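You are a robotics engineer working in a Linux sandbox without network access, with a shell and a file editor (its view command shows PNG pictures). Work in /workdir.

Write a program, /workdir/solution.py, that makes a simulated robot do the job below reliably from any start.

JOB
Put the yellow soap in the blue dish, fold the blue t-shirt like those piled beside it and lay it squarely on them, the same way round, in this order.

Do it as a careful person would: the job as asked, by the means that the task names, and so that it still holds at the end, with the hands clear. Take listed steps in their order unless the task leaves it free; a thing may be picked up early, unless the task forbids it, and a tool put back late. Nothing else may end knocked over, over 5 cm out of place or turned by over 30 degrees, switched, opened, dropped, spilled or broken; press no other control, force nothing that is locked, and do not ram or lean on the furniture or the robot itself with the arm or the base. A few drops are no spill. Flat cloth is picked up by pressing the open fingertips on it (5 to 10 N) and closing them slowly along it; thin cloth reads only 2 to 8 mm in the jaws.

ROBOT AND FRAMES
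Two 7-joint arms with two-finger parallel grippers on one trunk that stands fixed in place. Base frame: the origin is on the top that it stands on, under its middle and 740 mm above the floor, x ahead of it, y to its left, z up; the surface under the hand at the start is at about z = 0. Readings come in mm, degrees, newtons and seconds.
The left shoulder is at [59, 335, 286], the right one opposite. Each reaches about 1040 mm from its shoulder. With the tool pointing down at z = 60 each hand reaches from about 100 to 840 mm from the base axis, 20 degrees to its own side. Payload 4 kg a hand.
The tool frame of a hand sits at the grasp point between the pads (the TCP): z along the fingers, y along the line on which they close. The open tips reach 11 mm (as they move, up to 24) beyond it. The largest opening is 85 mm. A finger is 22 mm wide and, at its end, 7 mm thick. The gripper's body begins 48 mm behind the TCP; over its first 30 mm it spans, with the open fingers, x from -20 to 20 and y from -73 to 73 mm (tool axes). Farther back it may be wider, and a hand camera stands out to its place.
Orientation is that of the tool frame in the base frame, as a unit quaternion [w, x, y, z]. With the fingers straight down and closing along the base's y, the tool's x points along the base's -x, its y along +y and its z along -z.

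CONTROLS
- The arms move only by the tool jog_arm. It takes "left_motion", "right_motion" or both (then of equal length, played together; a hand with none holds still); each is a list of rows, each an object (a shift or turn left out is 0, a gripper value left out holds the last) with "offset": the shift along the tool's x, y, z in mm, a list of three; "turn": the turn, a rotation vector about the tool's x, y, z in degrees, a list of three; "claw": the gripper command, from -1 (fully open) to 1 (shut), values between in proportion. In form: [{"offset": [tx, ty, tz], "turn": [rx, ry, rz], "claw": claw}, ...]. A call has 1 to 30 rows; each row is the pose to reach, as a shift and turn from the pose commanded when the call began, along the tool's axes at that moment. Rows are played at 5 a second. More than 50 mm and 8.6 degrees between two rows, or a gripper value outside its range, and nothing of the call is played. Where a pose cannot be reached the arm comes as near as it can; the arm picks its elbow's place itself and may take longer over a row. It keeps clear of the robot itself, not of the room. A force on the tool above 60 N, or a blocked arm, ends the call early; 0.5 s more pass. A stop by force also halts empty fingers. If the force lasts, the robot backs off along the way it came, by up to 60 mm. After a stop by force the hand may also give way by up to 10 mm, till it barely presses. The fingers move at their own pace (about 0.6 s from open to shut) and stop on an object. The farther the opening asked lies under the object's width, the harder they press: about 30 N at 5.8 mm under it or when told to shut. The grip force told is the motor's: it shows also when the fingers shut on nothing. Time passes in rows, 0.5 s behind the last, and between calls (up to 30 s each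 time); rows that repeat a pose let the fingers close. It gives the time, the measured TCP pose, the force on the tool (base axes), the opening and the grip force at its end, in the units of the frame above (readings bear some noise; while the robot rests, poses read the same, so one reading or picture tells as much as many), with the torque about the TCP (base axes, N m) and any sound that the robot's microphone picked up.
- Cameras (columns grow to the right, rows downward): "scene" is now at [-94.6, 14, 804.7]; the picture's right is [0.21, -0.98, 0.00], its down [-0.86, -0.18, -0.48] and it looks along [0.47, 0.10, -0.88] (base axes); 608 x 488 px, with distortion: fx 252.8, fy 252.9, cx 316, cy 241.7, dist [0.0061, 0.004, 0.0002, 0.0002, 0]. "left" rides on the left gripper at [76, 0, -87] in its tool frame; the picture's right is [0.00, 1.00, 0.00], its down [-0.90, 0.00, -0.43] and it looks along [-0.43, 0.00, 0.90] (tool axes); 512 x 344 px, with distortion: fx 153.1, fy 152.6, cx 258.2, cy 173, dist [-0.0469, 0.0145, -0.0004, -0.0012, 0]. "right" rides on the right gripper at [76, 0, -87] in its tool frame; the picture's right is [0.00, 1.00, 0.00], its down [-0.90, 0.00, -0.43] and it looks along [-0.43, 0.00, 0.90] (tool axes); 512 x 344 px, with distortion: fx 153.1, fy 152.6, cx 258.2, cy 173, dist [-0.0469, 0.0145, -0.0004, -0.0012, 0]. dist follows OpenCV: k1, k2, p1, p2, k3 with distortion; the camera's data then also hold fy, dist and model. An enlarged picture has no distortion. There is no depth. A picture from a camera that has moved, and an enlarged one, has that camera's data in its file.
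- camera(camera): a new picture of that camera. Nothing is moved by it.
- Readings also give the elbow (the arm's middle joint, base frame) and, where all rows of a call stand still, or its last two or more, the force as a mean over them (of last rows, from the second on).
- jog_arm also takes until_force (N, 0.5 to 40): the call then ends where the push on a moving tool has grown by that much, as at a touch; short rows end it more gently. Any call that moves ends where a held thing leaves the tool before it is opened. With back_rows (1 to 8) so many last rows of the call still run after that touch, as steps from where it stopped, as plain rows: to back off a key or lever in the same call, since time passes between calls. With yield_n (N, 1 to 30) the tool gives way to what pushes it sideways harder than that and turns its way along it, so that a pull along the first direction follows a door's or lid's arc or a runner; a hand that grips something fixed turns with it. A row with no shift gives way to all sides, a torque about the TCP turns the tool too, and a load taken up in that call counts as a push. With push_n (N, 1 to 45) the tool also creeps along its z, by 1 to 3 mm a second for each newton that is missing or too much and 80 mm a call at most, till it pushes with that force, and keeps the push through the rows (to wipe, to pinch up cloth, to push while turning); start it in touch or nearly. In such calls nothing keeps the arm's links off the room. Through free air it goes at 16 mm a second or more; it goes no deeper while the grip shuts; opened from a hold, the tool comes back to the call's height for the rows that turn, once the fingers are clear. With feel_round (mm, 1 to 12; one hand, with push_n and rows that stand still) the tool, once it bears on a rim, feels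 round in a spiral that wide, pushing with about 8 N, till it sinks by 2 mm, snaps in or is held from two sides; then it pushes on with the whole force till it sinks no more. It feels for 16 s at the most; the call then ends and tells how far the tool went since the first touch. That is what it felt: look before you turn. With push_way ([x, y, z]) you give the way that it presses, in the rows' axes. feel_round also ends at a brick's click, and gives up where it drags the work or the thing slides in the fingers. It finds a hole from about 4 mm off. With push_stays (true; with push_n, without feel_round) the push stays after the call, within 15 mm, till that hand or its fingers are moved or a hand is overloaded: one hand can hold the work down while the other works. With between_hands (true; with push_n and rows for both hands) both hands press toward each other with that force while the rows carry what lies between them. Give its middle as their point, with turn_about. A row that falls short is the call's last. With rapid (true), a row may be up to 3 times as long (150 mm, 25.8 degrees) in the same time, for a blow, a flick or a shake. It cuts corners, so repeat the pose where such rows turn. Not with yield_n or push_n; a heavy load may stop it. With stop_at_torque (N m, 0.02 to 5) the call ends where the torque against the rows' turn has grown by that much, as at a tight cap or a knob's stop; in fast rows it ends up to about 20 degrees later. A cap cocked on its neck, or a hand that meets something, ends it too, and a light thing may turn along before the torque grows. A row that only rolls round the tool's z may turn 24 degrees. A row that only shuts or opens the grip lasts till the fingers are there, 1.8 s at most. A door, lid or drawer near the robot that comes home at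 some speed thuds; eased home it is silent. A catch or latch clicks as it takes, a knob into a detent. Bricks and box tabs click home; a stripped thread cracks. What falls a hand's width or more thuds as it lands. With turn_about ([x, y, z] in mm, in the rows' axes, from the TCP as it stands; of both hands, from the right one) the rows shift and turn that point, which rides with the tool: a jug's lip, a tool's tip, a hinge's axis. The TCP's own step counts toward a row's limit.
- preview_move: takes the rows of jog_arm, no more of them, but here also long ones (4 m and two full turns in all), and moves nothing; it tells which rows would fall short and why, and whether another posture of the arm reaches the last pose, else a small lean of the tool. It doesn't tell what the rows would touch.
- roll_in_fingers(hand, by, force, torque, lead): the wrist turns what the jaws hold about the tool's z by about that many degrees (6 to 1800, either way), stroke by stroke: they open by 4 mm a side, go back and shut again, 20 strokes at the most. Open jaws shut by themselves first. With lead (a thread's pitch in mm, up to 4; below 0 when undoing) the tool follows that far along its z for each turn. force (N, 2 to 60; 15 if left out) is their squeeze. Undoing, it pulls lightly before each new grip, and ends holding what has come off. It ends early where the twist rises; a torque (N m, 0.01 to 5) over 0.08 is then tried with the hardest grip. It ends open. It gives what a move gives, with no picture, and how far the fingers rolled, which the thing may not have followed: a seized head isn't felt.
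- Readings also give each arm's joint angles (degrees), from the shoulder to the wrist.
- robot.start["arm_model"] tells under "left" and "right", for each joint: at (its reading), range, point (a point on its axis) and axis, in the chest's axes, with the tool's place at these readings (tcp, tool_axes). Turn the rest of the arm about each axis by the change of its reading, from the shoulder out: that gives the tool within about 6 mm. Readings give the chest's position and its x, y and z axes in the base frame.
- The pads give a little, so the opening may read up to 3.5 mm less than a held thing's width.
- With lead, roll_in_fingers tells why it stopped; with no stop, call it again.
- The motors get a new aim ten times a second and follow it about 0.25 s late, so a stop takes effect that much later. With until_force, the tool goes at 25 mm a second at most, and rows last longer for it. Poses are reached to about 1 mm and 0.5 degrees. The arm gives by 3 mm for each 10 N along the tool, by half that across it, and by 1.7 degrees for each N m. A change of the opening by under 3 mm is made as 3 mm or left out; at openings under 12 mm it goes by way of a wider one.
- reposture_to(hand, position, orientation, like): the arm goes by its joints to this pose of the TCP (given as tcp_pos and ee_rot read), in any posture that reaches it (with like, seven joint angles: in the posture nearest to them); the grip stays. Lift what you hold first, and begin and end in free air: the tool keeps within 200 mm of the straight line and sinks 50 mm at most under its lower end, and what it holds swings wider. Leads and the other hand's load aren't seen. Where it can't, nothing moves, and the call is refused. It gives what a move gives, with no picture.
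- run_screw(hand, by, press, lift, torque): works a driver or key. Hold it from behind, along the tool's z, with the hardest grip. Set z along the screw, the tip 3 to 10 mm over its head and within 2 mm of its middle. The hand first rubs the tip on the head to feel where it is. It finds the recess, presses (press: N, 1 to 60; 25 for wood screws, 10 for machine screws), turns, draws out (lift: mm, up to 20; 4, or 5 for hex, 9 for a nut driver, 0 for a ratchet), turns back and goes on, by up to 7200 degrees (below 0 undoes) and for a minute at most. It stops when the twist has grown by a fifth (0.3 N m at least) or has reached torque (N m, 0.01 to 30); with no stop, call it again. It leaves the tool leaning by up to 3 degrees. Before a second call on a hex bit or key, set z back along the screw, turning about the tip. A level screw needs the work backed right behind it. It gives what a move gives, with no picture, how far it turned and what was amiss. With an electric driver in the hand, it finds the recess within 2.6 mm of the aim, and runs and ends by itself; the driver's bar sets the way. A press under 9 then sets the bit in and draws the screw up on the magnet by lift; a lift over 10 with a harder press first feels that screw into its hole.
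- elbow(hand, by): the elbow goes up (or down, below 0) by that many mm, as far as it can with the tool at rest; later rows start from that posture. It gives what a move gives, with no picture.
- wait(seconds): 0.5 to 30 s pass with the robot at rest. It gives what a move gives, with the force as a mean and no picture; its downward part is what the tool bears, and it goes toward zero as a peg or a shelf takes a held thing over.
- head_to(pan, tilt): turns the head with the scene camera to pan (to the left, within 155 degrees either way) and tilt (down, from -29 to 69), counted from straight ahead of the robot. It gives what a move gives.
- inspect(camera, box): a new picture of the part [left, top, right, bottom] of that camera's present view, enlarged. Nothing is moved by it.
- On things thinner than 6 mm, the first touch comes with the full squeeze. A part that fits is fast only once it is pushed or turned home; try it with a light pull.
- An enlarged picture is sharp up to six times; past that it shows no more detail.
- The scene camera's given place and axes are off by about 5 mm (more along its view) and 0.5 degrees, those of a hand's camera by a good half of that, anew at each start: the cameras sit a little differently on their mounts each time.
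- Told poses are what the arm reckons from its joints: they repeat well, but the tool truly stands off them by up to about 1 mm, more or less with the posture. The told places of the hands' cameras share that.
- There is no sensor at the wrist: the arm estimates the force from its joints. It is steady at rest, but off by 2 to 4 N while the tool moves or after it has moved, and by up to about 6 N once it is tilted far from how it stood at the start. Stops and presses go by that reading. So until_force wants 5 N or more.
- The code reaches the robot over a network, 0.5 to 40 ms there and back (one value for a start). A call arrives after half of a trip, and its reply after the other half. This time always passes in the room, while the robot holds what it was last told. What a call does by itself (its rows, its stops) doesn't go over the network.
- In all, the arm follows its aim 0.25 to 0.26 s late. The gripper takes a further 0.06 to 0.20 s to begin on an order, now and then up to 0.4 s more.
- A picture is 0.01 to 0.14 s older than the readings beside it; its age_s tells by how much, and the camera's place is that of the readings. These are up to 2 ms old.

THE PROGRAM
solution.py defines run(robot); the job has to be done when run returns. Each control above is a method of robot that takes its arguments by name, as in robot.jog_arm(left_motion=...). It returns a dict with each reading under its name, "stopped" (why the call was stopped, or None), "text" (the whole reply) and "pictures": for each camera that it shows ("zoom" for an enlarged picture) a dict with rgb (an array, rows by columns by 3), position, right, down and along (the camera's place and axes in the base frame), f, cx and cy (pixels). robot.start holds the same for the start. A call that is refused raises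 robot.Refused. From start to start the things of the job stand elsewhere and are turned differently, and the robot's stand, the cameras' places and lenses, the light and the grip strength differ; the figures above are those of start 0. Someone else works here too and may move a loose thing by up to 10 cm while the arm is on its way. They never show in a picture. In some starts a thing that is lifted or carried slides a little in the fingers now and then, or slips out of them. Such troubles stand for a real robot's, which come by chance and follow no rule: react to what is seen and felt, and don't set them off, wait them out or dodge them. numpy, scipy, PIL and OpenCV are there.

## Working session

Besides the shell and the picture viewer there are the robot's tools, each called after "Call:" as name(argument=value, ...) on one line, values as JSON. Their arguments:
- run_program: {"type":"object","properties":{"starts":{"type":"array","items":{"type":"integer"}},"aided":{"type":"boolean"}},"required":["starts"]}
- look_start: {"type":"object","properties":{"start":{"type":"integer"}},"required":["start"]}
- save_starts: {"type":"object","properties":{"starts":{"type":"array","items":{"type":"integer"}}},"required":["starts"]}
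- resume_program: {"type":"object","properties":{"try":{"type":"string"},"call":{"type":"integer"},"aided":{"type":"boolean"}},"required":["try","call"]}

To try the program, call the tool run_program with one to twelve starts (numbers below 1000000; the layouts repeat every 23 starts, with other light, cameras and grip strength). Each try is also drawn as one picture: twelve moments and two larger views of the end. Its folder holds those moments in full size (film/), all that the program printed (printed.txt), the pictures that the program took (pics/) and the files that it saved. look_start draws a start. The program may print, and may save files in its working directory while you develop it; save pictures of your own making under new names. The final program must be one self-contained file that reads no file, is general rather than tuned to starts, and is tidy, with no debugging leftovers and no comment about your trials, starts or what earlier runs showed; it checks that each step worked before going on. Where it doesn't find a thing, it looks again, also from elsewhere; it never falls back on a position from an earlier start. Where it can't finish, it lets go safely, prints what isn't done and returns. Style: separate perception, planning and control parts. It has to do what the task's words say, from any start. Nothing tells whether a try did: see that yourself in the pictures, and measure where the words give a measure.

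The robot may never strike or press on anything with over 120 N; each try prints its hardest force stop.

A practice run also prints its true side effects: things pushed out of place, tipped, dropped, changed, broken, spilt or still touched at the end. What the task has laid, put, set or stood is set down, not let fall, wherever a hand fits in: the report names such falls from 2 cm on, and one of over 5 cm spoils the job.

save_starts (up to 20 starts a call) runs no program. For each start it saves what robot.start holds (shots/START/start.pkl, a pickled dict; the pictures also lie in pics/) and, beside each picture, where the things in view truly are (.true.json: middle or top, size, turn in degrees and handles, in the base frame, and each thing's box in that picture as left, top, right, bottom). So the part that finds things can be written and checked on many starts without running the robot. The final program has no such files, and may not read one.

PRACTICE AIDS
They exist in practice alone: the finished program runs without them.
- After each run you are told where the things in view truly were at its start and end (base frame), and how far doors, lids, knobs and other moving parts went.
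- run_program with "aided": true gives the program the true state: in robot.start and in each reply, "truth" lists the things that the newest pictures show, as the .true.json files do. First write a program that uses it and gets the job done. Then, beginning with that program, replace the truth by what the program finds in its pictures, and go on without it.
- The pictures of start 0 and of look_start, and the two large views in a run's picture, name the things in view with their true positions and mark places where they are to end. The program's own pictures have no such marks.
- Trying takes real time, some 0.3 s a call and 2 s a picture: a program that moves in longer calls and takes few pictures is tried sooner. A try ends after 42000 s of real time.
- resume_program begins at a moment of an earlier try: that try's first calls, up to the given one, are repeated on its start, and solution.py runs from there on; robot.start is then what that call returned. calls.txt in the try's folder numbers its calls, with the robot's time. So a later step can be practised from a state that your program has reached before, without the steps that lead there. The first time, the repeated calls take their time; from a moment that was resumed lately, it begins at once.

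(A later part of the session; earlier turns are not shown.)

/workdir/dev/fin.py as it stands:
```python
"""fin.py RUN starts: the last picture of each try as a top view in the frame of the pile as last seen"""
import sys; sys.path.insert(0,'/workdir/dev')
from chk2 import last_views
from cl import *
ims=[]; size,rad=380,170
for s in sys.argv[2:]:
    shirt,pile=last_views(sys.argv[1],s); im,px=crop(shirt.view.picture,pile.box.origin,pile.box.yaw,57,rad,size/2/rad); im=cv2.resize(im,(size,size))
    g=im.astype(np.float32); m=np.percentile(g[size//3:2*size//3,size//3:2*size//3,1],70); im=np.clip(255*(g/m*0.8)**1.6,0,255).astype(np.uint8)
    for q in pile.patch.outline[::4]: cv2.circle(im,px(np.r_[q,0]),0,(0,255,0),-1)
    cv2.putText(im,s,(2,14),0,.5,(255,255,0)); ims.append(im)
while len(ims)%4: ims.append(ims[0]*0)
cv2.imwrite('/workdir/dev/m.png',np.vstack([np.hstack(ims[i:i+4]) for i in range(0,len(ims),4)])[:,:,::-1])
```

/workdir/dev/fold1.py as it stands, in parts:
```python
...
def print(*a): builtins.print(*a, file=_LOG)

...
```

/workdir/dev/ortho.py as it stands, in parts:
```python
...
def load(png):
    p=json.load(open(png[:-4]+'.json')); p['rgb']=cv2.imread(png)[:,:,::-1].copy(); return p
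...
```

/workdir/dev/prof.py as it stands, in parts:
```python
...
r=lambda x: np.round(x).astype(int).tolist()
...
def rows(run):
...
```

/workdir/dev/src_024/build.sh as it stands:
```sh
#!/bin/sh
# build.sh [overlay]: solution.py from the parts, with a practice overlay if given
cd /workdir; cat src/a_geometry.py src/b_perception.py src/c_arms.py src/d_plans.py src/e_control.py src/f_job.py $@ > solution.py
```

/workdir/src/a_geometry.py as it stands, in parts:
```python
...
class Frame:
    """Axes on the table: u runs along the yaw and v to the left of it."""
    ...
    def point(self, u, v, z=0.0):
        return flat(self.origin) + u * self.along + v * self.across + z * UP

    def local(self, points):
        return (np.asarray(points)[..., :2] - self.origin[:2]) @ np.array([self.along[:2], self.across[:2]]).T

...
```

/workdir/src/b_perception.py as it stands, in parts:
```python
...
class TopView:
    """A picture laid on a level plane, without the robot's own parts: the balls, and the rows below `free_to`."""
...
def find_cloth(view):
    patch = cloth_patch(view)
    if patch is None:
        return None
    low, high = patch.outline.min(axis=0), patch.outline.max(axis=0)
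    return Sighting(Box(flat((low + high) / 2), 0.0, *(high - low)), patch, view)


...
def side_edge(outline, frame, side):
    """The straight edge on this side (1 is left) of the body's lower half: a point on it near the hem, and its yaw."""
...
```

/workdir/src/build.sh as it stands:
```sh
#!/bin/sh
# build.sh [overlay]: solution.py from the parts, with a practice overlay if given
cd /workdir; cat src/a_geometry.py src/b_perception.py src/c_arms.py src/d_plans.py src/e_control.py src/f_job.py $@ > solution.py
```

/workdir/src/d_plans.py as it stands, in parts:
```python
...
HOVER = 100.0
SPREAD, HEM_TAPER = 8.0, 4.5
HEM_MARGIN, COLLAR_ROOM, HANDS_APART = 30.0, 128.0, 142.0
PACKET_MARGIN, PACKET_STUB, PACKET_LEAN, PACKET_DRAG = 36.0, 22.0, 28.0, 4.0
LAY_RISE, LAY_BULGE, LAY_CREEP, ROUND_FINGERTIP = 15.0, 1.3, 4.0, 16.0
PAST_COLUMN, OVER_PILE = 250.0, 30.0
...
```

```bash
cd /workdir; ls runs | grep -E "^02[89]" | tr '\n' ' '; S="74 120 97 143 63 109 132 65 106 36 69 73"; python dev/prof.py 029 2>&1 | tail -14; python dev/chk2.py 029 $S; for s in $S; do echo $s; grep -E "^LAY|FAULT" runs/029_start$s/log.txt; done; python dev/fin.py 029 $S
```

```text
029_start106 029_start109 029_start120 029_start132 029_start143 029_start36 029_start63 029_start65 029_start69 029_start73 029_start74 029_start97 029  36 yaw -30 strip [206, 207, 201] table [206, 206, 202] slv [-55, 54] | pile [210, 226, 232] R 12 L 10 slv [-30, 23] hem [-66, 69] st [6, 5] n [2, -7] off [4, -8] len 244 fill 0.88 z 81 g 12 16.0
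029  63 yaw  23 strip [198, 199, 198] table [201, 202, 195] slv [-53, 65] | pile [201, 219, 216] R 10 L 5 slv [-44, 50] hem [-74, 33] st [10, 2] n [8, 2] off [6, -5] len 248 fill 0.90 z 87 g 16 16.0
029  65 yaw  15 strip [195, 196, 189] table [197, 195, 191] slv [-54, 75] | pile [199, 208, 214] R 9 L 5 slv [-31, 56] hem [-48, 37] st [7, 3] n [-24, -25] off [5, -2] len 246 fill 0.88 z 86 g 13 16.0
029  69 yaw   5 strip [182, 189, 190] table [194, 189, 188] slv [-46, 64] | pile [188, 203, 210] R 12 L 10 slv [-46, 56] hem [-73, 53] st [5, 5] n [6, 16] off [1, 3] len 236 fill 0.89 z 82 g 22 16.0
029  73 yaw  -8 strip [193, 196, 193] table [194, 192, 194] slv [-64, 59] | pile [199, 208, 215] R 11 L 5 slv [-43, 47] hem [-62, 39] st [6, 3] n [-10, -5] off [2, 2] len 242 fill 0.89 z 79 g 16 16.0
029  74 yaw  32 strip [199, 192, 191] table [196, 195, 197] slv [-52, 55] | pile [196, 205, 213] R 6 L 11 slv [-44, 40] hem [-35, 60] st [5, 4] n [1, 0] off [9, -1] len 243 fill 0.90 z 85 g 16 16.0
029  97 yaw  32 strip [193, 196, 194] table [194, 196, 189] slv [-60, 64] | pile [200, 212, 215] R 11 L 3 slv [-49, 42] hem [-58, 42] st [9, 1] n [3, 15] off [-4, 2] len 233 fill 0.89 z 81 g 17 28.0
029 106 yaw  15 strip [196, 198, 194] table [198, 196, 191] slv [-49, 59] | pile [203, 207, 212] R 11 L -1 slv [-41, 53] hem [-50, 42] st [7, 3] n [-3, 1] off [4, -2] len 243 fill 0.89 z 83 g 22 28.0
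029 109 yaw  23 strip [200, 198, 191] table [198, 194, 187] slv [-46, 58] | pile [198, 209, 214] R 12 L 4 slv [-37, 39] hem [-52, 50] st [6, 2] n [-6, -10] off [1, -3] len 234 fill 0.90 z 82 g 14 28.0
029 120 yaw  32 strip [186, 193, 188] table [200, 200, 194] slv [-57, 73] | pile [197, 198, 196] R -2 L 1 slv [-50, 51] hem [-46, 40] st [4, 2] n [-8, -15] off [2, -4] len 236 fill 0.91 z 83 g 14 16.0
029 132 yaw  23 strip [192, 196, 194] table [195, 198, 194] slv [-56, 67] | pile [193, 211, 219] R 18 L 8 slv [-51, 43] hem [-79, 52] st [10, 3] n [1, 16] off [3, 4] len 237 fill 0.88 z 79 g 11 28.0
029 143 yaw  32 strip [185, 186, 182] table [190, 190, 185] slv [-45, 55] | pile [182, 186, 203] R 11 L 9 slv [-40, 45] hem [-32, 39] st [7, 7] n [-9, -7] off [10, -4] len 223 fill 0.86 z 89 g 16 28.0
 mean strip [194, 195, 192] table [197, 196, 192] pile [197, 208, 213] [7, 9, 8]
74 pile [236, 216] low [-5, -3] high [10, -4] size [16, -1] fit [243, 206] [9, -5] yaw 1 stick 5 None
120 pile [236, 214] low [-8, 2] high [2, -9] size [11, -11] fit [235, 196] [2, -13] yaw 2 stick 3 None
97 pile [239, 217] low [-5, -1] high [-3, 2] size [2, 4] fit [233, 210] [-3, -2] yaw -3 stick 9 None
143 pile [233, 211] low [-2, 1] high [8, -8] size [10, -9] fit [222, 189] [-7, -18] yaw -2 stick 8 None
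63 pile [239, 218] low [-7, -10] high [13, -5] size [20, 6] fit [247, 211] [11, -1] yaw 1 stick 10 None
109 pile [234, 214] low [-8, -7] high [2, -5] size [10, 2] fit [233, 208] [2, -1] yaw 1 stick 6 None
132 pile [238, 215] low [-5, 1] high [3, 8] size [8, 7] fit [237, 208] [3, -3] yaw -4 stick 10 None
65 pile [235, 217] low [-13, -4] high [12, -5] size [24, -1] fit [245, 205] [13, -5] yaw 0 stick 7 None
106 pile [233, 213] low [-7, -3] high [13, -3] size [20, 0] fit [242, 205] [11, -4] yaw -2 stick 7 None
36 pile [242, 217] low [-7, -17] high [7, -1] size [14, 15] fit [243, 223] [5, 9] yaw 2 stick 6 None
69 pile [236, 213] low [-6, 5] high [6, 4] size [12, -1] fit [236, 202] [3, -7] yaw -2 stick 5 None
73 pile [237, 215] low [-9, 0] high [7, 1] size [16, 1] fit [242, 206] [8, -4] yaw 0 stick 7 None
74
LAY held tips [97, 61, 59] [80, -63, 66] centre [15, -1] neck [-117, 0] corners [-107, 94, 56] [-110, -104, 47] [100, -89, 57] [109, 93, 47] top 88.0
LAY free tips [133, 61, 146] [117, -66, 166] centre [16, -2] neck [-117, 0] corners [-108, 93, 55] [-110, -105, 46] [115, -93, 65] [120, 83, 70] top 85.0
120
LAY held tips [93, 60, 58] [78, -65, 67] centre [12, -4] neck [-120, -15] corners [-121, 82, 43] [-107, -99, 43] [91, -88, 49] [101, 91, 61] top 85.0
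LAY free tips [132, 60, 144] [112, -66, 164] centre [13, -4] neck [-120, -15] corners [-121, 82, 42] [-107, -99, 43] [108, -93, 69] [100, 88, 71] top 83.0
97
LAY held tips [95, 59, 59] [67, -61, 66] centre [-2, 1] neck [-128, 15] corners [-112, 109, 34] [-130, -89, 45] [75, -94, 59] [99, 94, 71] top 79.0
LAY free tips [133, 59, 145] [103, -64, 166] centre [-2, 0] neck [-128, 15] corners [-113, 108, 34] [-130, -90, 42] [89, -95, 71] [107, 81, 70] top 81.0
143
LAY held tips [94, 56, 57] [67, -58, 66] centre [9, -2] neck [-91, -7] corners [-91, 99, 45] [-118, -93, 56] [77, -90, 56] [108, 81, 68] top 89.0
LAY free tips [132, 59, 144] [102, -61, 163] centre [10, -4] neck [-89, -7] corners [-91, 99, 45] [-120, -90, 51] [102, -90, 75] [115, 79, 75] top 89.0
63
LAY held tips [93, 62, 59] [78, -67, 66] centre [12, -5] neck [-126, 3] corners [-117, 98, 41] [-116, -103, 43] [102, -85, 54] [109, 91, 74] top 87.0
LAY free tips [130, 61, 144] [115, -66, 161] centre [13, -5] neck [-125, 2] corners [-118, 97, 42] [-115, -103, 43] [116, -90, 65] [116, 93, 63] top 87.0
109
LAY held tips [97, 60, 59] [75, -60, 66] centre [5, -4] neck [-125, -10] corners [-125, 86, 43] [-112, -105, 42] [89, -85, 51] [111, 90, 58] top 88.0
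LAY free tips [133, 62, 144] [111, -60, 161] centre [5, -4] neck [-125, -10] corners [-125, 86, 43] [-112, -105, 39] [104, -94, 74] [111, 90, 62] top 82.0
132
LAY held tips [98, 60, 58] [74, -63, 66] centre [3, 2] neck [-123, 17] corners [-108, 110, 44] [-123, -88, 48] [84, -88, 56] [109, 84, 72] top 86.0
LAY free tips [135, 63, 143] [110, -64, 161] centre [4, 2] neck [-124, 16] corners [-108, 109, 43] [-122, -88, 47] [99, -91, 63] [117, 83, 72] top 79.0
65
LAY held tips [95, 61, 58] [85, -61, 65] centre [10, 0] neck [-118, -24] corners [-107, 98, 41] [-107, -103, 53] [84, -93, 73] [109, 94, 70] top 85.0
LAY free tips [131, 62, 143] [123, -61, 156] centre [11, 0] neck [-120, -25] corners [-115, 91, 44] [-108, -102, 52] [110, -95, 63] [114, 92, 76] top 86.0
106
LAY held tips [94, 59, 58] [82, -62, 65] centre [6, -1] neck [-120, 1] corners [-95, 102, 48] [-117, -95, 47] [80, -98, 73] [108, 90, 80] top 89.0
LAY free tips [133, 60, 144] [121, -64, 154] centre [7, -1] neck [-120, 1] corners [-96, 102, 48] [-116, -94, 46] [98, -93, 66] [122, 88, 75] top 83.0
36
LAY held tips [96, 63, 59] [95, -69, 66] centre [8, -7] neck [-117, -7] corners [-101, -119, 44] [94, -104, 70] [106, 90, 69] [-105, 98, 45] top 83.0
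LAY free tips [134, 63, 144] [130, -72, 148] centre [8, -7] neck [-118, -7] corners [-102, -119, 43] [111, -96, 63] [110, 92, 57] [-105, 98, 45] top 81.0
69
LAY held tips [95, 59, 58] [91, -60, 65] centre [8, 3] neck [-117, 16] corners [-106, 102, 46] [-117, -88, 53] [89, -94, 66] [107, 86, 72] top 82.0
LAY free tips [133, 58, 144] [129, -63, 150] centre [8, 3] neck [-118, 16] corners [-107, 102, 45] [-117, -88, 52] [99, -90, 65] [117, 82, 72] top 82.0
73
LAY held tips [94, 62, 59] [92, -62, 64] centre [6, 1] neck [-117, -5] corners [-108, -100, 52] [99, -92, 73] [97, 96, 69] [-105, 99, 43] top 81.0
LAY free tips [131, 60, 144] [129, -60, 150] centre [6, 1] neck [-117, -5] corners [-108, -100, 51] [107, -90, 68] [110, 83, 69] [-106, 99, 42] top 79.0
```

View /workdir/dev/m.png

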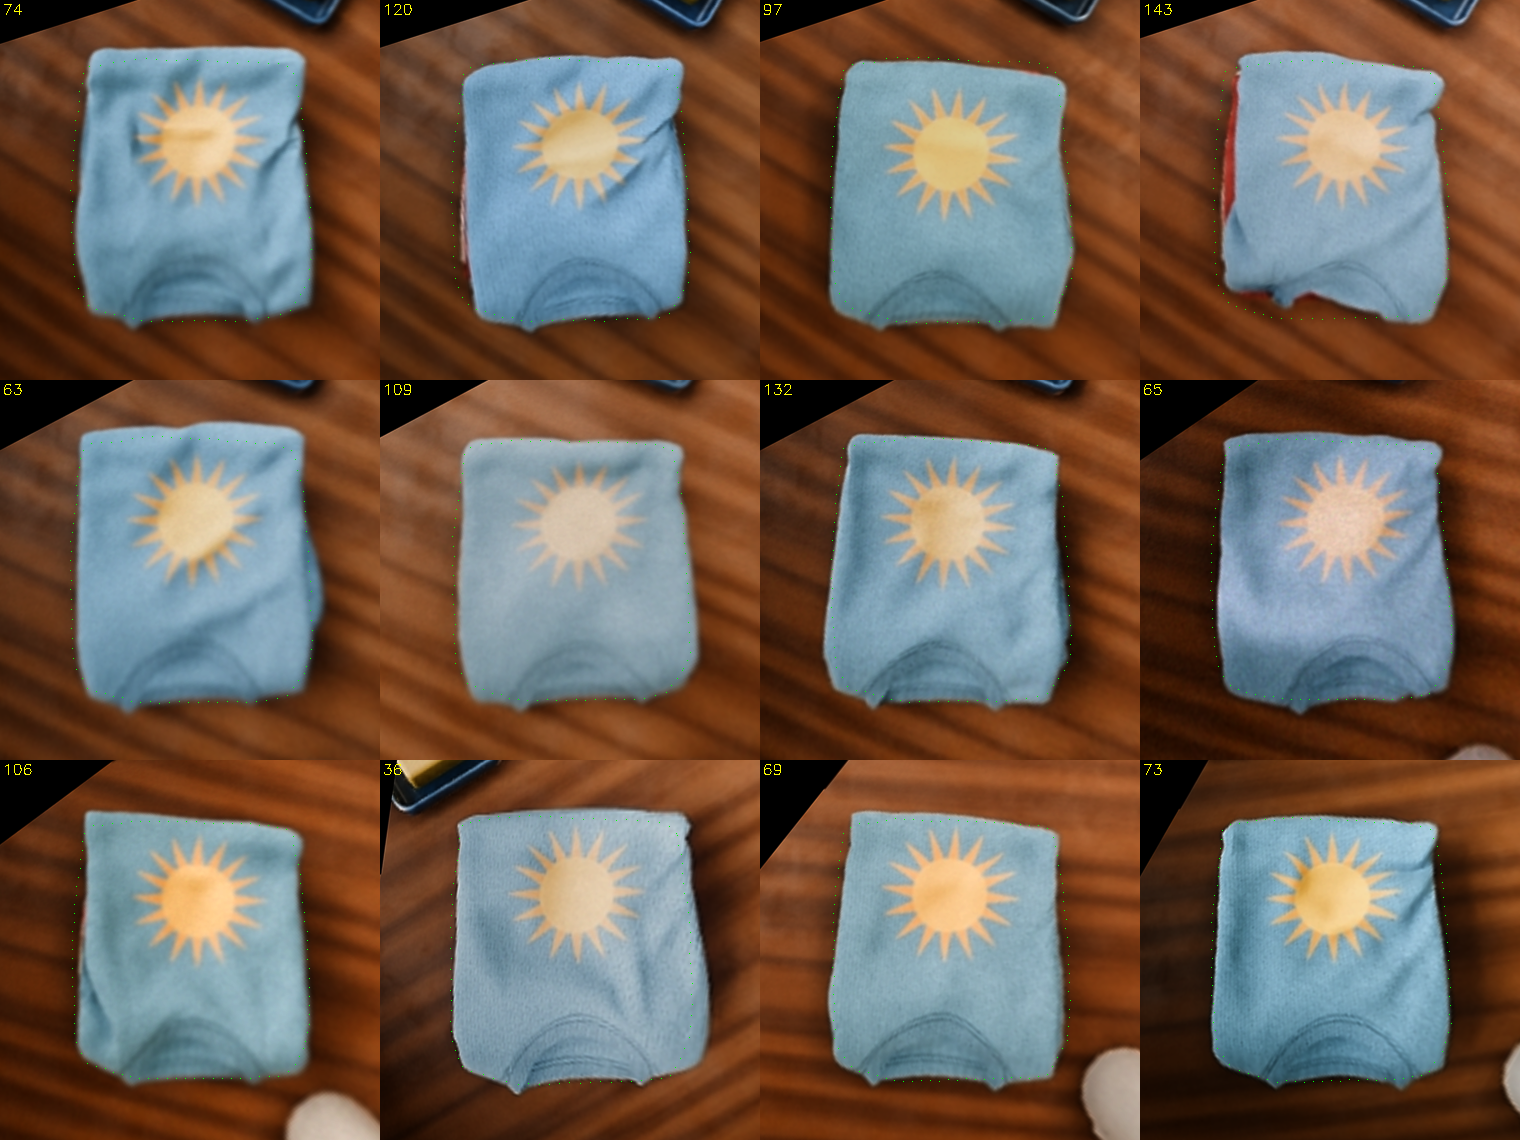

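```bash
cd /workdir; python dev/cl.py 029 3 400 170 4,5,6 143; python - <<'EOF'
import cv2, numpy as np
m=cv2.imread('/workdir/dev/m.png')
ims=[cv2.resize(cv2.imread(f'/workdir/runs/029_start{s}/v_{n}.png'),(400,400)) for s,n in ((143,'held'),(143,'free'),(120,'held'))]
cv2.imwrite('/workdir/dev/m.png',np.vstack([m,np.hstack(ims)]))
EOF
grep -E "SEEN blue|SWING" runs/029_start143/log.txt | cut -c1-330
```

```text
SEEN blue t-shirt [320, 65] [0, 504, 548] truth {'centre': [301, 69, 2], 'corners': [[155, 334, 3], [193, -213, 3], [573, -94, 3], [547, 269, 2]], 'top_z': 7, 'own_corners': [[547, 269, 2], [573, -94, 3], [193, -213, 3], [155, 334, 3]], 'lies_open': 1, 'neck': [78, 54, 2]}
SEEN blue t-shirt [321, 94] [0, 494, 364] truth {'centre': [303, 45, 5], 'corners': [[162, 274, 2], [86, -83, 5], [568, -65, 6], [552, 203, 2]], 'top_z': 35, 'own_corners': [[552, 203, 2], [557, 15, 16], [168, 65, 11], [162, 274, 2]], 'lies_open': 1, 'neck': [82, -6, 2]}
SEEN blue t-shirt [322, 2] [0, 496, 230] truth {'centre': [307, -7, 7], 'corners': [[79, 59, 8], [97, -110, 6], [569, -64, 8], [553, 115, 7]], 'top_z': 42, 'own_corners': [[559, 36, 16], [555, 6, 16], [171, 24, 12], [202, -73, 34]], 'lies_open': 0, 'neck': [86, -25, 2]}
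SEEN blue t-shirt [236, -3] [0, 244, 202] truth {'centre': [242, -8, 12], 'corners': [[117, 75, 5], [125, -95, 22], [354, -92, 10], [336, 95, 8]], 'top_z': 36, 'own_corners': [[117, 0, 5], [123, -27, 5], [207, 37, 7], [226, -66, 21]], 'lies_open': 0, 'neck': [123, -11, 2]}
SEEN blue t-shirt [443, 102] [0, 246, 202] truth {'centre': [430, 101, 12], 'corners': [[322, 15, 25], [541, 0, 5], [548, 179, 6], [333, 202, 10]], 'top_z': 35, 'own_corners': [[554, 75, 5], [546, 102, 4], [461, 53, 5], [453, 154, 13]], 'lies_open': 0, 'neck': [550, 86, 2]}
SEEN blue t-shirt [258, 543] [0, 260, 266] truth {'centre': [259, 544, 58], 'corners': [[118, 578, 45], [194, 402, 51], [382, 520, 75], [304, 670, 75]], 'top_z': 89, 'own_corners': [[185, 467, 52], [164, 537, 47], [221, 478, 71], [218, 573, 50]], 'lies_open': 0, 'neck': [176, 489, 44]}
```

View /workdir/dev/m.png

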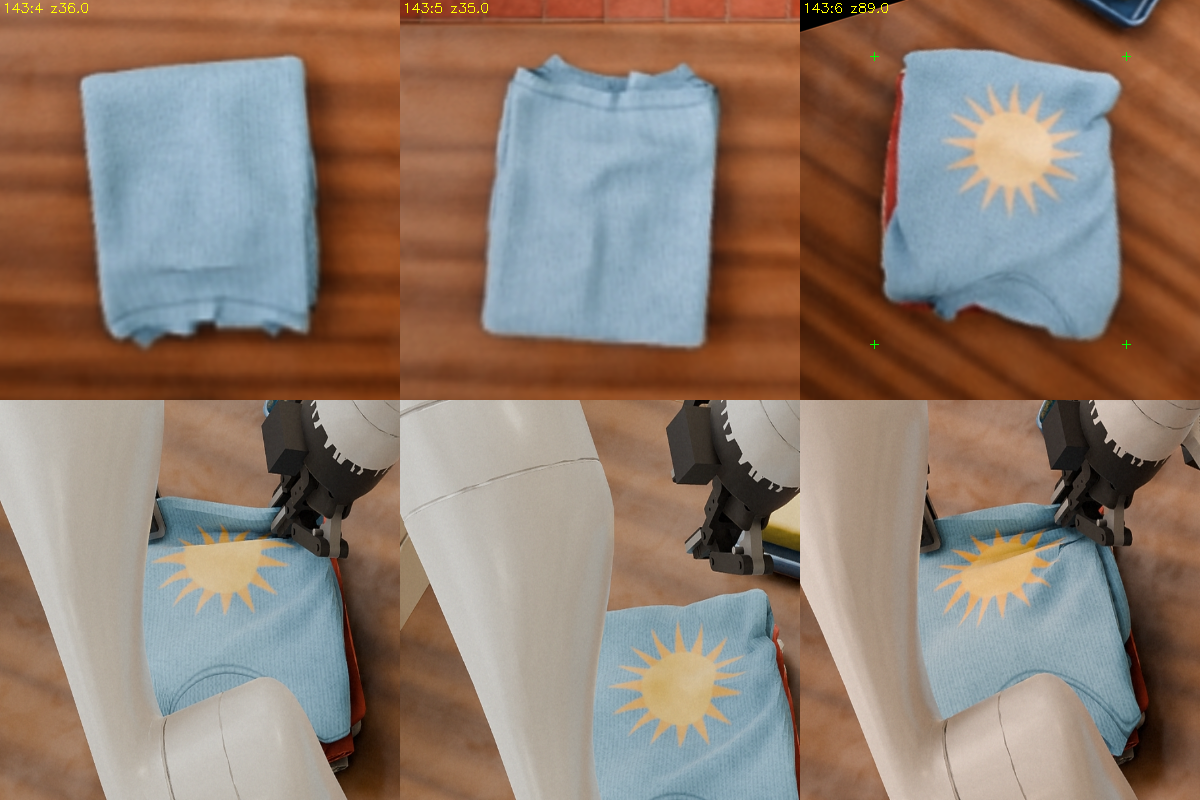

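```bash
cd /workdir; cat > dev/wsrc.py <<'EOF'
"""wsrc.py RUNS: where the strip's width varies"""
import sys; sys.path.insert(0,'/workdir/dev')
from prof import *
np.set_printoptions(precision=1,suppress=True,linewidth=200)
for run in sys.argv[1:]:
    A=[]
    for q in rows(run):
        d=f'/workdir/runs/{run}_start{q["s"]}'; fs=sorted(glob.glob(d+'/cloth*.pkl'),key=lambda f:int(f.split('cloth')[-1][:-4]))
        if len(fs)!=6 or q['s']%23==7: continue
        D=[pickle.load(open(f,'rb')) for f in fs[:3]]; T=[x['truth']['blue t-shirt'] for x in D]
        log=open(d+'/log.txt').read(); pw=float(re.findall(r'SEEN pile \[.*?\] \[.*?, .*?, (.*?)\]',log)[0])
        O=[find_cloth(TopView(x['picture'],x['balls'],x['height'])).patch.outline for x in D]
        def width(o):
            l,r_=(side_edge(o,Frame(np.zeros(3),4),s) for s in (1,-1)); return l,r_,(l.point(-120,0)-r_.point(-120,0))@l.across
        l0,r0,w0=width(O[0]); l1,r1,w1=width(O[1]); l2,r2,w2=width(O[2])
        c=[np.array(t['own_corners']) for t in T]
        seen_err=[l0.local(c[0][0])[1], r0.local(c[0][1])[1], l1.local(c[1][0])[1]]
        g=[float(x) for m in re.findall(r'w=([\d.]+) g=[\d.]+.* w=([\d.]+) g=[\d.]+.*push_n',log)[:2] for x in m]
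        a=[pw,w0,w0-w1,w1-w2,w2,*seen_err,r2.local(c[2][1])[1]-r1.local(c[1][1])[1], r1.point(-120,0)[1]-r2.point(-120,0)[1],*g]; A.append(a); print(run,'%3d'%q['s'],np.array(a))
    print('pile w | body | flap1 | flap2 | strip | edge errors x3 | . | far edge moved | grips'); print(' mean  ',np.mean(A,0)); print(' sd    ',np.std(A,0))
EOF
python dev/wsrc.py 023 029 2>&1 | grep -v Warn
```

```text
023  24 [210.  365.2  76.1  83.3 205.8   2.3   2.9   2.2  -0.7  -1.2   3.1   4.5   4.5   4.5]
023  26 [209.  365.2  78.8  82.8 203.7   0.8   2.1   1.4  -1.4  -0.7   4.9   4.9   3.8   4.5]
023  27 [215.  366.8  79.8  87.4 199.6  -2.7   0.5  -0.7  -0.5  -3.    3.9   4.3   4.3   2.7]
023  28 [211.  363.   83.3  76.8 203.   -1.2  -2.1  -0.   -2.5  -0.9   4.8   3.5   3.8   3.2]
023  29 [209.  364.4  81.9  79.1 203.4  -1.8  -2.   -0.7  -3.2   0.1   4.4   4.    4.8   4. ]
023  31 [215.  369.5  75.   80.2 214.4  -1.3   3.3  -1.1  -0.9  -2.9   5.2   4.9   4.9   2.4]
023  32 [211.  367.1  79.7  84.9 202.5   0.1   3.9   1.1  -2.1  -1.3   3.6   4.8   5.1   4.8]
023  33 [212.  366.8  81.4  82.8 202.5  -1.5   0.3  -1.1  -0.3  -3.5   3.6   4.3   4.3   4. ]
023  38 [211.  365.2  78.7  87.  199.5   0.    1.4   1.   -1.7  -2.3   4.    3.6   4.4   4.4]
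023  39 [213.  366.1  78.3  83.5 204.3   0.    1.1   0.4  -3.7   1.1   3.6   4.8   3.6   4.1]
023  41 [210.  366.1  81.1  84.  201.1  -1.1   0.1   0.1   0.1   1.3   4.8   3.6   5.6   4.1]
023  42 [213.  365.   84.3  73.4 207.2  -5.2  -4.2  -4.6   0.6  -0.6   4.5   4.5   2.5   4. ]
pile w | body | flap1 | flap2 | strip | edge errors x3 | . | far edge moved | grips
 mean   [211.6 365.9  79.9  82.1 203.9  -1.    0.6  -0.2  -1.4  -1.2   4.2   4.3   4.3   3.9]
 sd     [2.  1.6 2.6 3.9 3.8 1.8 2.3 1.7 1.3 1.5 0.6 0.5 0.8 0.7]
029  36 [215.  370.6  81.8  84.1 204.7  -3.1   2.7  -2.1  -2.4  -2.6   3.5   3.8   3.8   3.1]
029  63 [214.  366.5  79.9  86.5 200.1  -1.4   2.   -0.5  -2.3  -1.6   3.6   3.2   4.8   2.8]
029  65 [211.  364.   83.2  88.6 192.2   1.8   1.1   1.9  -5.7  -0.6   3.1   4.9   4.5   4.9]
029  69 [210.  364.   88.9  84.4 190.7  -2.1  -2.1  -0.9   0.7  -1.1   5.6   4.4   5.2   4.4]
029  73 [212.  366.5  85.   86.1 195.4  -1.3   0.   -0.9  -3.1  -1.1   3.6   4.4   4.    4.8]
029  74 [211.  364.8  84.7  89.  191.1  -2.2  -1.7  -1.6  -4.7   1.2   4.1   5.1   4.8   2.4]
029  97 [213.  366.7  85.6  85.6 195.5  -0.8   1.1  -0.3  -4.8  -1.5   4.    4.    4.    3.5]
029 106 [209.  363.8  81.7  85.8 196.3   0.5  -0.6   0.8  -1.8  -1.8   2.2   4.8   4.8   4.4]
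029 109 [209.  364.3  84.6  84.2 195.5  -2.3  -2.4  -1.7  -7.6  -1.    4.4   5.6   4.8   3.6]
029 120 [210.  364.8  84.3  90.2 190.3   1.9   2.3   1.9  -2.1  -0.4   4.6   2.7   4.6   4.9]
029 132 [211.  366.1  85.1  85.4 195.7  -0.4   1.3   0.   -1.5  -1.2   4.9   4.    5.2   4.3]
029 143 [208.  361.1  91.5  85.2 184.4  -2.4  -4.6  -0.8  -9.2   6.3   5.3   4.7   4.7   4. ]
pile w | body | flap1 | flap2 | strip | edge errors x3 | . | far edge moved | grips
 mean   [211.1 365.3  84.7  86.3 194.3  -1.   -0.1  -0.3  -3.7  -0.5   4.1   4.3   4.6   3.9]
 sd     [2.  2.2 3.  1.9 4.9 1.6 2.1 1.3 2.7 2.2 0.9 0.8 0.4 0.8]
```

```bash
cd /workdir; grep -E "SEEN blue|SWING|CAL|push_n" runs/029_start65/log.txt | cut -c1-330; python - <<'EOF'
import sys; sys.path.insert(0,'/workdir/dev')
from prof import *
for run in ('023','027','029'):
  for q in rows(run):
    d=f'/workdir/runs/{run}_start{q["s"]}'; fs=sorted(glob.glob(d+'/cloth*.pkl'),key=lambda f:int(f.split('cloth')[-1][:-4]))
    S,H=(pickle.load(open(f,'rb')) for f in (fs[-4],fs[-3]))
    o=[]
    for X,fit in ((S,fit_box),(H,fit_packet)):
        c=find_cloth(TopView(X['picture'],X['balls'],X['height'])); b=fit(c.patch,0); o.append(b.local(np.array(X['truth']['blue t-shirt']['neck']))[1])
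    print(run,q['s'],'neck: strip',r(o[0]),'folded',r(o[1]),'turned',r(-q['na'][1]),'pile',r(q['nb'][1]),'vs pile',r(q['np_'][1]),'yaw',r(q['pb'].yaw-q['P'].yaw))
EOF
python dev/cl.py 029 4 380 260 2,3,4,5 65
```

```text
SEEN blue t-shirt [321, 57] [0, 510, 552] truth {'centre': [301, 69, 2], 'corners': [[155, 334, 3], [194, -213, 3], [573, -94, 3], [547, 270, 2]], 'top_z': 7, 'own_corners': [[547, 270, 2], [573, -94, 3], [194, -213, 3], [155, 334, 3]], 'lies_open': 1, 'neck': [78, 54, 2]}
51 jog t=134.7 real=534 L[229, -183, 25] F[2, 0, 6] w=3.1 g=7.9 R[558, -72, 26] F[1, -2, 7] w=4.9 g=8.3 E204 push_n 
SEEN blue t-shirt [323, 90] [0, 500, 380] truth {'centre': [304, 47, 4], 'corners': [[167, 282, 2], [94, -92, 6], [569, -66, 13], [557, 207, 2]], 'top_z': 25, 'own_corners': [[557, 207, 2], [560, 9, 18], [174, 66, 10], [167, 282, 2]], 'lies_open': 1, 'neck': [83, 3, 2]}
65 jog t=173.0 real=1122 L[541, 181, 25] F[1, 4, 7] w=4.5 g=6.9 R[202, 245, 26] F[1, 2, 6] w=4.9 g=8.1 E425 push_n 
SEEN blue t-shirt [326, 6] [0, 498, 216] truth {'centre': [309, 9, 7], 'corners': [[80, 84, 3], [99, -95, 10], [570, -66, 12], [563, 116, 8]], 'top_z': 27, 'own_corners': [[561, 34, 18], [561, 6, 18], [177, 57, 13], [192, -74, 21]], 'lies_open': 1, 'neck': [85, 7, 2]}
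80 jog t=213.5 real=1648 L[534, 92, 27] F[4, 2, 6] w=7.3 g=17.0 R[542, -48, 27] F[2, 0, 6] w=7.3 g=14.7 E318 push_n 
SEEN blue t-shirt [240, 15] [0, 248, 208] truth {'centre': [246, 16, 12], 'corners': [[128, 109, 8], [132, -81, 21], [362, -73, 14], [345, 118, 7]], 'top_z': 34, 'own_corners': [[118, 25, 3], [129, -11, 4], [217, 72, 7], [228, -59, 11]], 'lies_open': 0, 'neck': [127, 24, 2]}
95 jog t=261.9 real=2571 R[436, 102, 20] F[-4, 0, 11] w=86.4 g=2.2 E118 push_n 
SEEN blue t-shirt [444, 97] [0, 244, 202] truth {'centre': [430, 99, 11], 'corners': [[322, 8, 4], [537, -5, 7], [552, 184, 17], [324, 199, 13]], 'top_z': 33, 'own_corners': [[556, 77, 3], [548, 112, 4], [455, 41, 6], [456, 170, 11]], 'lies_open': 0, 'neck': [548, 79, 2]}
111 jog t=316.6 real=3004 L[360, 160, 32] F[-1, 2, 7] w=7.7 g=13.0 R[358, 31, 34] F[-1, 1, 9] w=8.4 g=18.9 E294 push_n 
SEEN blue t-shirt [254, 544] [0, 270, 256] truth {'centre': [259, 547, 57], 'corners': [[113, 602, 44], [170, 417, 52], [379, 481, 63], [334, 662, 76]], 'top_z': 86, 'own_corners': [[163, 470, 52], [175, 561, 49], [198, 497, 64], [219, 593, 55]], 'lies_open': 0, 'neck': [139, 489, 45]}
023 24 neck: strip 10 folded 9 turned 4 pile -5 vs pile 2 yaw -2
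023 26 neck: strip 1 folded -5 turned -6 pile 14 vs pile 14 yaw -2
023 27 neck: strip 4 folded 2 turned 1 pile 2 vs pile 10 yaw -3
023 28 neck: strip -6 folded -8 turned -6 pile 9 vs pile 21 yaw -3
023 29 neck: strip 8 folded 7 turned 8 pile -7 vs pile -21 yaw 4
023 31 neck: strip 7 folded 6 turned 3 pile -2 vs pile -8 yaw 2
023 32 neck: strip 9 folded 8 turned 4 pile -1 vs pile -4 yaw 1
023 33 neck: strip 7 folded 6 turned 6 pile -12 vs pile -15 yaw 1
023 38 neck: strip 5 folded 3 turned 1 pile 0 vs pile 1 yaw -2
023 39 neck: strip 10 folded 9 turned 8 pile -2 vs pile -2 yaw 1
023 41 neck: strip 8 folded 5 turned 5 pile -5 vs pile -13 yaw 3
023 42 neck: strip 2 folded 0 turned 4 pile 1 vs pile 7 yaw 0
027 35 neck: strip 2 folded 1 turned 1 pile -3 vs pile -4 yaw 1
027 36 neck: strip 11 folded 7 turned 6 pile -6 vs pile -10 yaw 1
027 49 neck: strip 3 folded 0 turned 2 pile 0 vs pile 5 yaw -1
027 54 neck: strip 5 folded 7 turned 4 pile 3 vs pile 0 yaw 2
027 62 neck: strip 13 folded 7 turned 9 pile 5 vs pile 3 yaw 0
027 63 neck: strip 6 folded 4 turned 6 pile 0 vs pile -20 yaw 5
027 65 neck: strip 23 folded 21 turned 17 pile -18 vs pile -28 yaw 5
027 69 neck: strip 3 folded 1 turned 1 pile 2 vs pile 9 yaw -1
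027 73 neck: strip 4 folded 2 turned 2 pile -1 vs pile -3 yaw 1
027 74 neck: strip 6 folded 5 turned 7 pile 2 vs pile -3 yaw 1
027 79 neck: strip 8 folded 5 turned 5 pile -2 vs pile -5 yaw 1
027 87 neck: strip 0 folded 0 turned -2 pile -1 vs pile -5 yaw 1
029 36 neck: strip 6 folded 3 turned 2 pile 2 vs pile -7 yaw 0
029 63 neck: strip 2 folded -6 turned -6 pile 8 vs pile 2 yaw 0
029 65 neck: strip 17 folded 16 turned 12 pile -24 vs pile -25 yaw 0
029 69 neck: strip 2 folded -1 turned -1 pile 6 vs pile 16 yaw -4
029 73 neck: strip 2 folded 4 turned 5 pile -10 vs pile -5 yaw -1
029 74 neck: strip 7 folded 0 turned 3 pile 1 vs pile 0 yaw 0
029 97 neck: strip 2 folded -1 turned -1 pile 3 vs pile 15 yaw -5
029 106 neck: strip 11 folded 11 turned 8 pile -3 vs pile 1 yaw -3
029 109 neck: strip 4 folded 2 turned 5 pile -6 vs pile -10 yaw 1
029 120 neck: strip 10 folded 3 turned -1 pile -8 vs pile -15 yaw 1
029 132 neck: strip 1 folded -5 turned -6 pile 1 vs pile 16 yaw -5
029 143 neck: strip 4 folded 4 turned 6 pile -9 vs pile -7 yaw -3
```

View /workdir/dev/m.png

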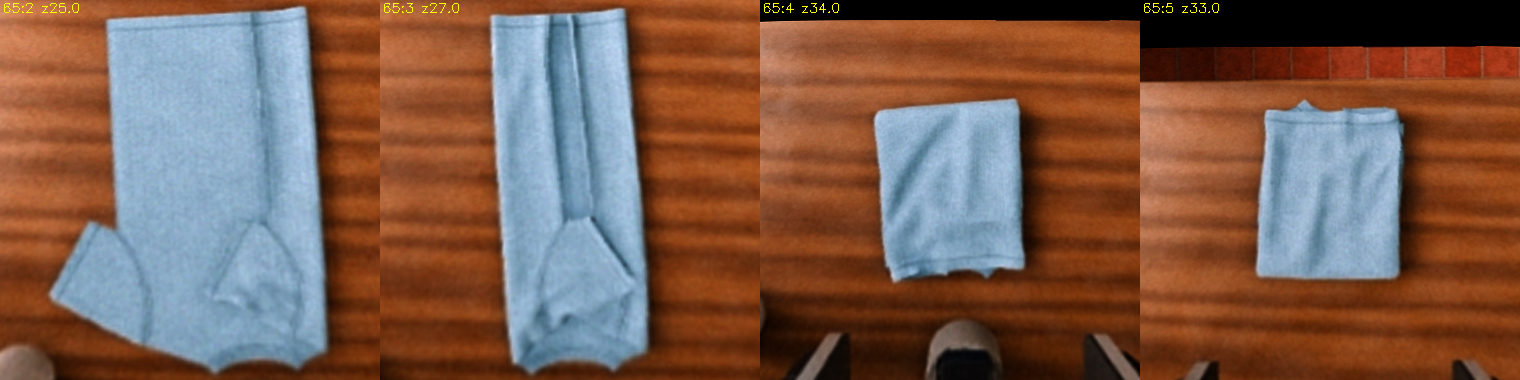

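```bash
cd /workdir; sed -i 's/^SPREAD, HEM_TAPER = 8.0, 4.5/SPREAD, HEM_TAPER = 4.0, 5.0/; s/ROUND_FINGERTIP = 15.0, 1.3, 4.0, 16.0/ROUND_FINGERTIP = 15.0, 1.3, 4.0, 19.0/' src/d_plans.py; src/build.sh; grep -n "SPREAD\|ROUND_FINGERTIP" solution.py; awk 'length>120{print FILENAME": "FNR}' solution.py; python -m pyflakes solution.py 2>&1 | head; python - <<'EOF'
import ast,re
s=open('/workdir/solution.py').read(); t=ast.parse(s)
names=set()
for n in ast.walk(t):
    if isinstance(n,(ast.FunctionDef,ast.ClassDef)): names.add(n.name)
    if isinstance(n,ast.Name) and isinstance(n.ctx,ast.Store): names.add(n.id)
print('used once:',[n for n in sorted(names) if len(re.findall(r'\b'+n+r'\b',s))<2])
print([w for w in ('open(','pickle','truth','start 0','run 0','print(') if w in s])
EOF
cd /tmp/f; for n in 0 5 7 10 13 17; do python /workdir/dev/fake3.py $n 2>&1 | tail -1 & done; wait; md5sum /workdir/solution.py; cp /workdir/solution.py /workdir/dev/solution_030.py; mkdir -p /workdir/dev/src_030; cp /workdir/src/*.py /workdir/dev/src_030/
```

```text
669:SPREAD, HEM_TAPER = 4.0, 5.0
672:LAY_RISE, LAY_BULGE, LAY_CREEP, ROUND_FINGERTIP = 15.0, 1.3, 4.0, 19.0
803:    last -= ROUND_FINGERTIP * pitch_lost
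1184:        flap = body.local(left.origin)[1] - (self.pile.width - SPREAD) / 2
python3.13: No module named pyflakes
used once: []
['print(']
10 time 309 [112, 146, 188, 226, 287] calls 102 repostures 29 cpu 11 back (-64, 84) wide (713, 99) low (219, 90) ['call 50 gap 10 limit 38', 'call 51 gap 11 limit 46']
0 time 316 [118, 153, 194, 233, 294] calls 104 repostures 31 cpu 11 back (-77, 13) wide (721, 101) low (219, 92) ['call 52 gap 10 limit 38', 'call 53 gap 11 limit 46']
17 time 311 [111, 148, 189, 228, 288] calls 103 repostures 30 cpu 11 back (-49, 100) wide (779, 96) low (219, 91) []
13 time 304 [112, 147, 188, 227, 286] calls 101 repostures 28 cpu 11 back (-123, 16) wide (782, 94) low (219, 90) ['call 50 gap 11 limit 38', 'call 51 gap 11 limit 46']
5 time 316 [117, 155, 196, 235, 294] calls 105 repostures 32 cpu 11 back (-130, 6) wide (805, 98) low (219, 93) []
7 time 306 [116, 149, 189, 228, 286] calls 103 repostures 29 cpu 11 back (-95, 7) wide (689, 9) low (219, 91) ['call 68 gap 68 limit 2']
e8cce7bcb8a408e16513a98f1b119513  /workdir/solution.py
```

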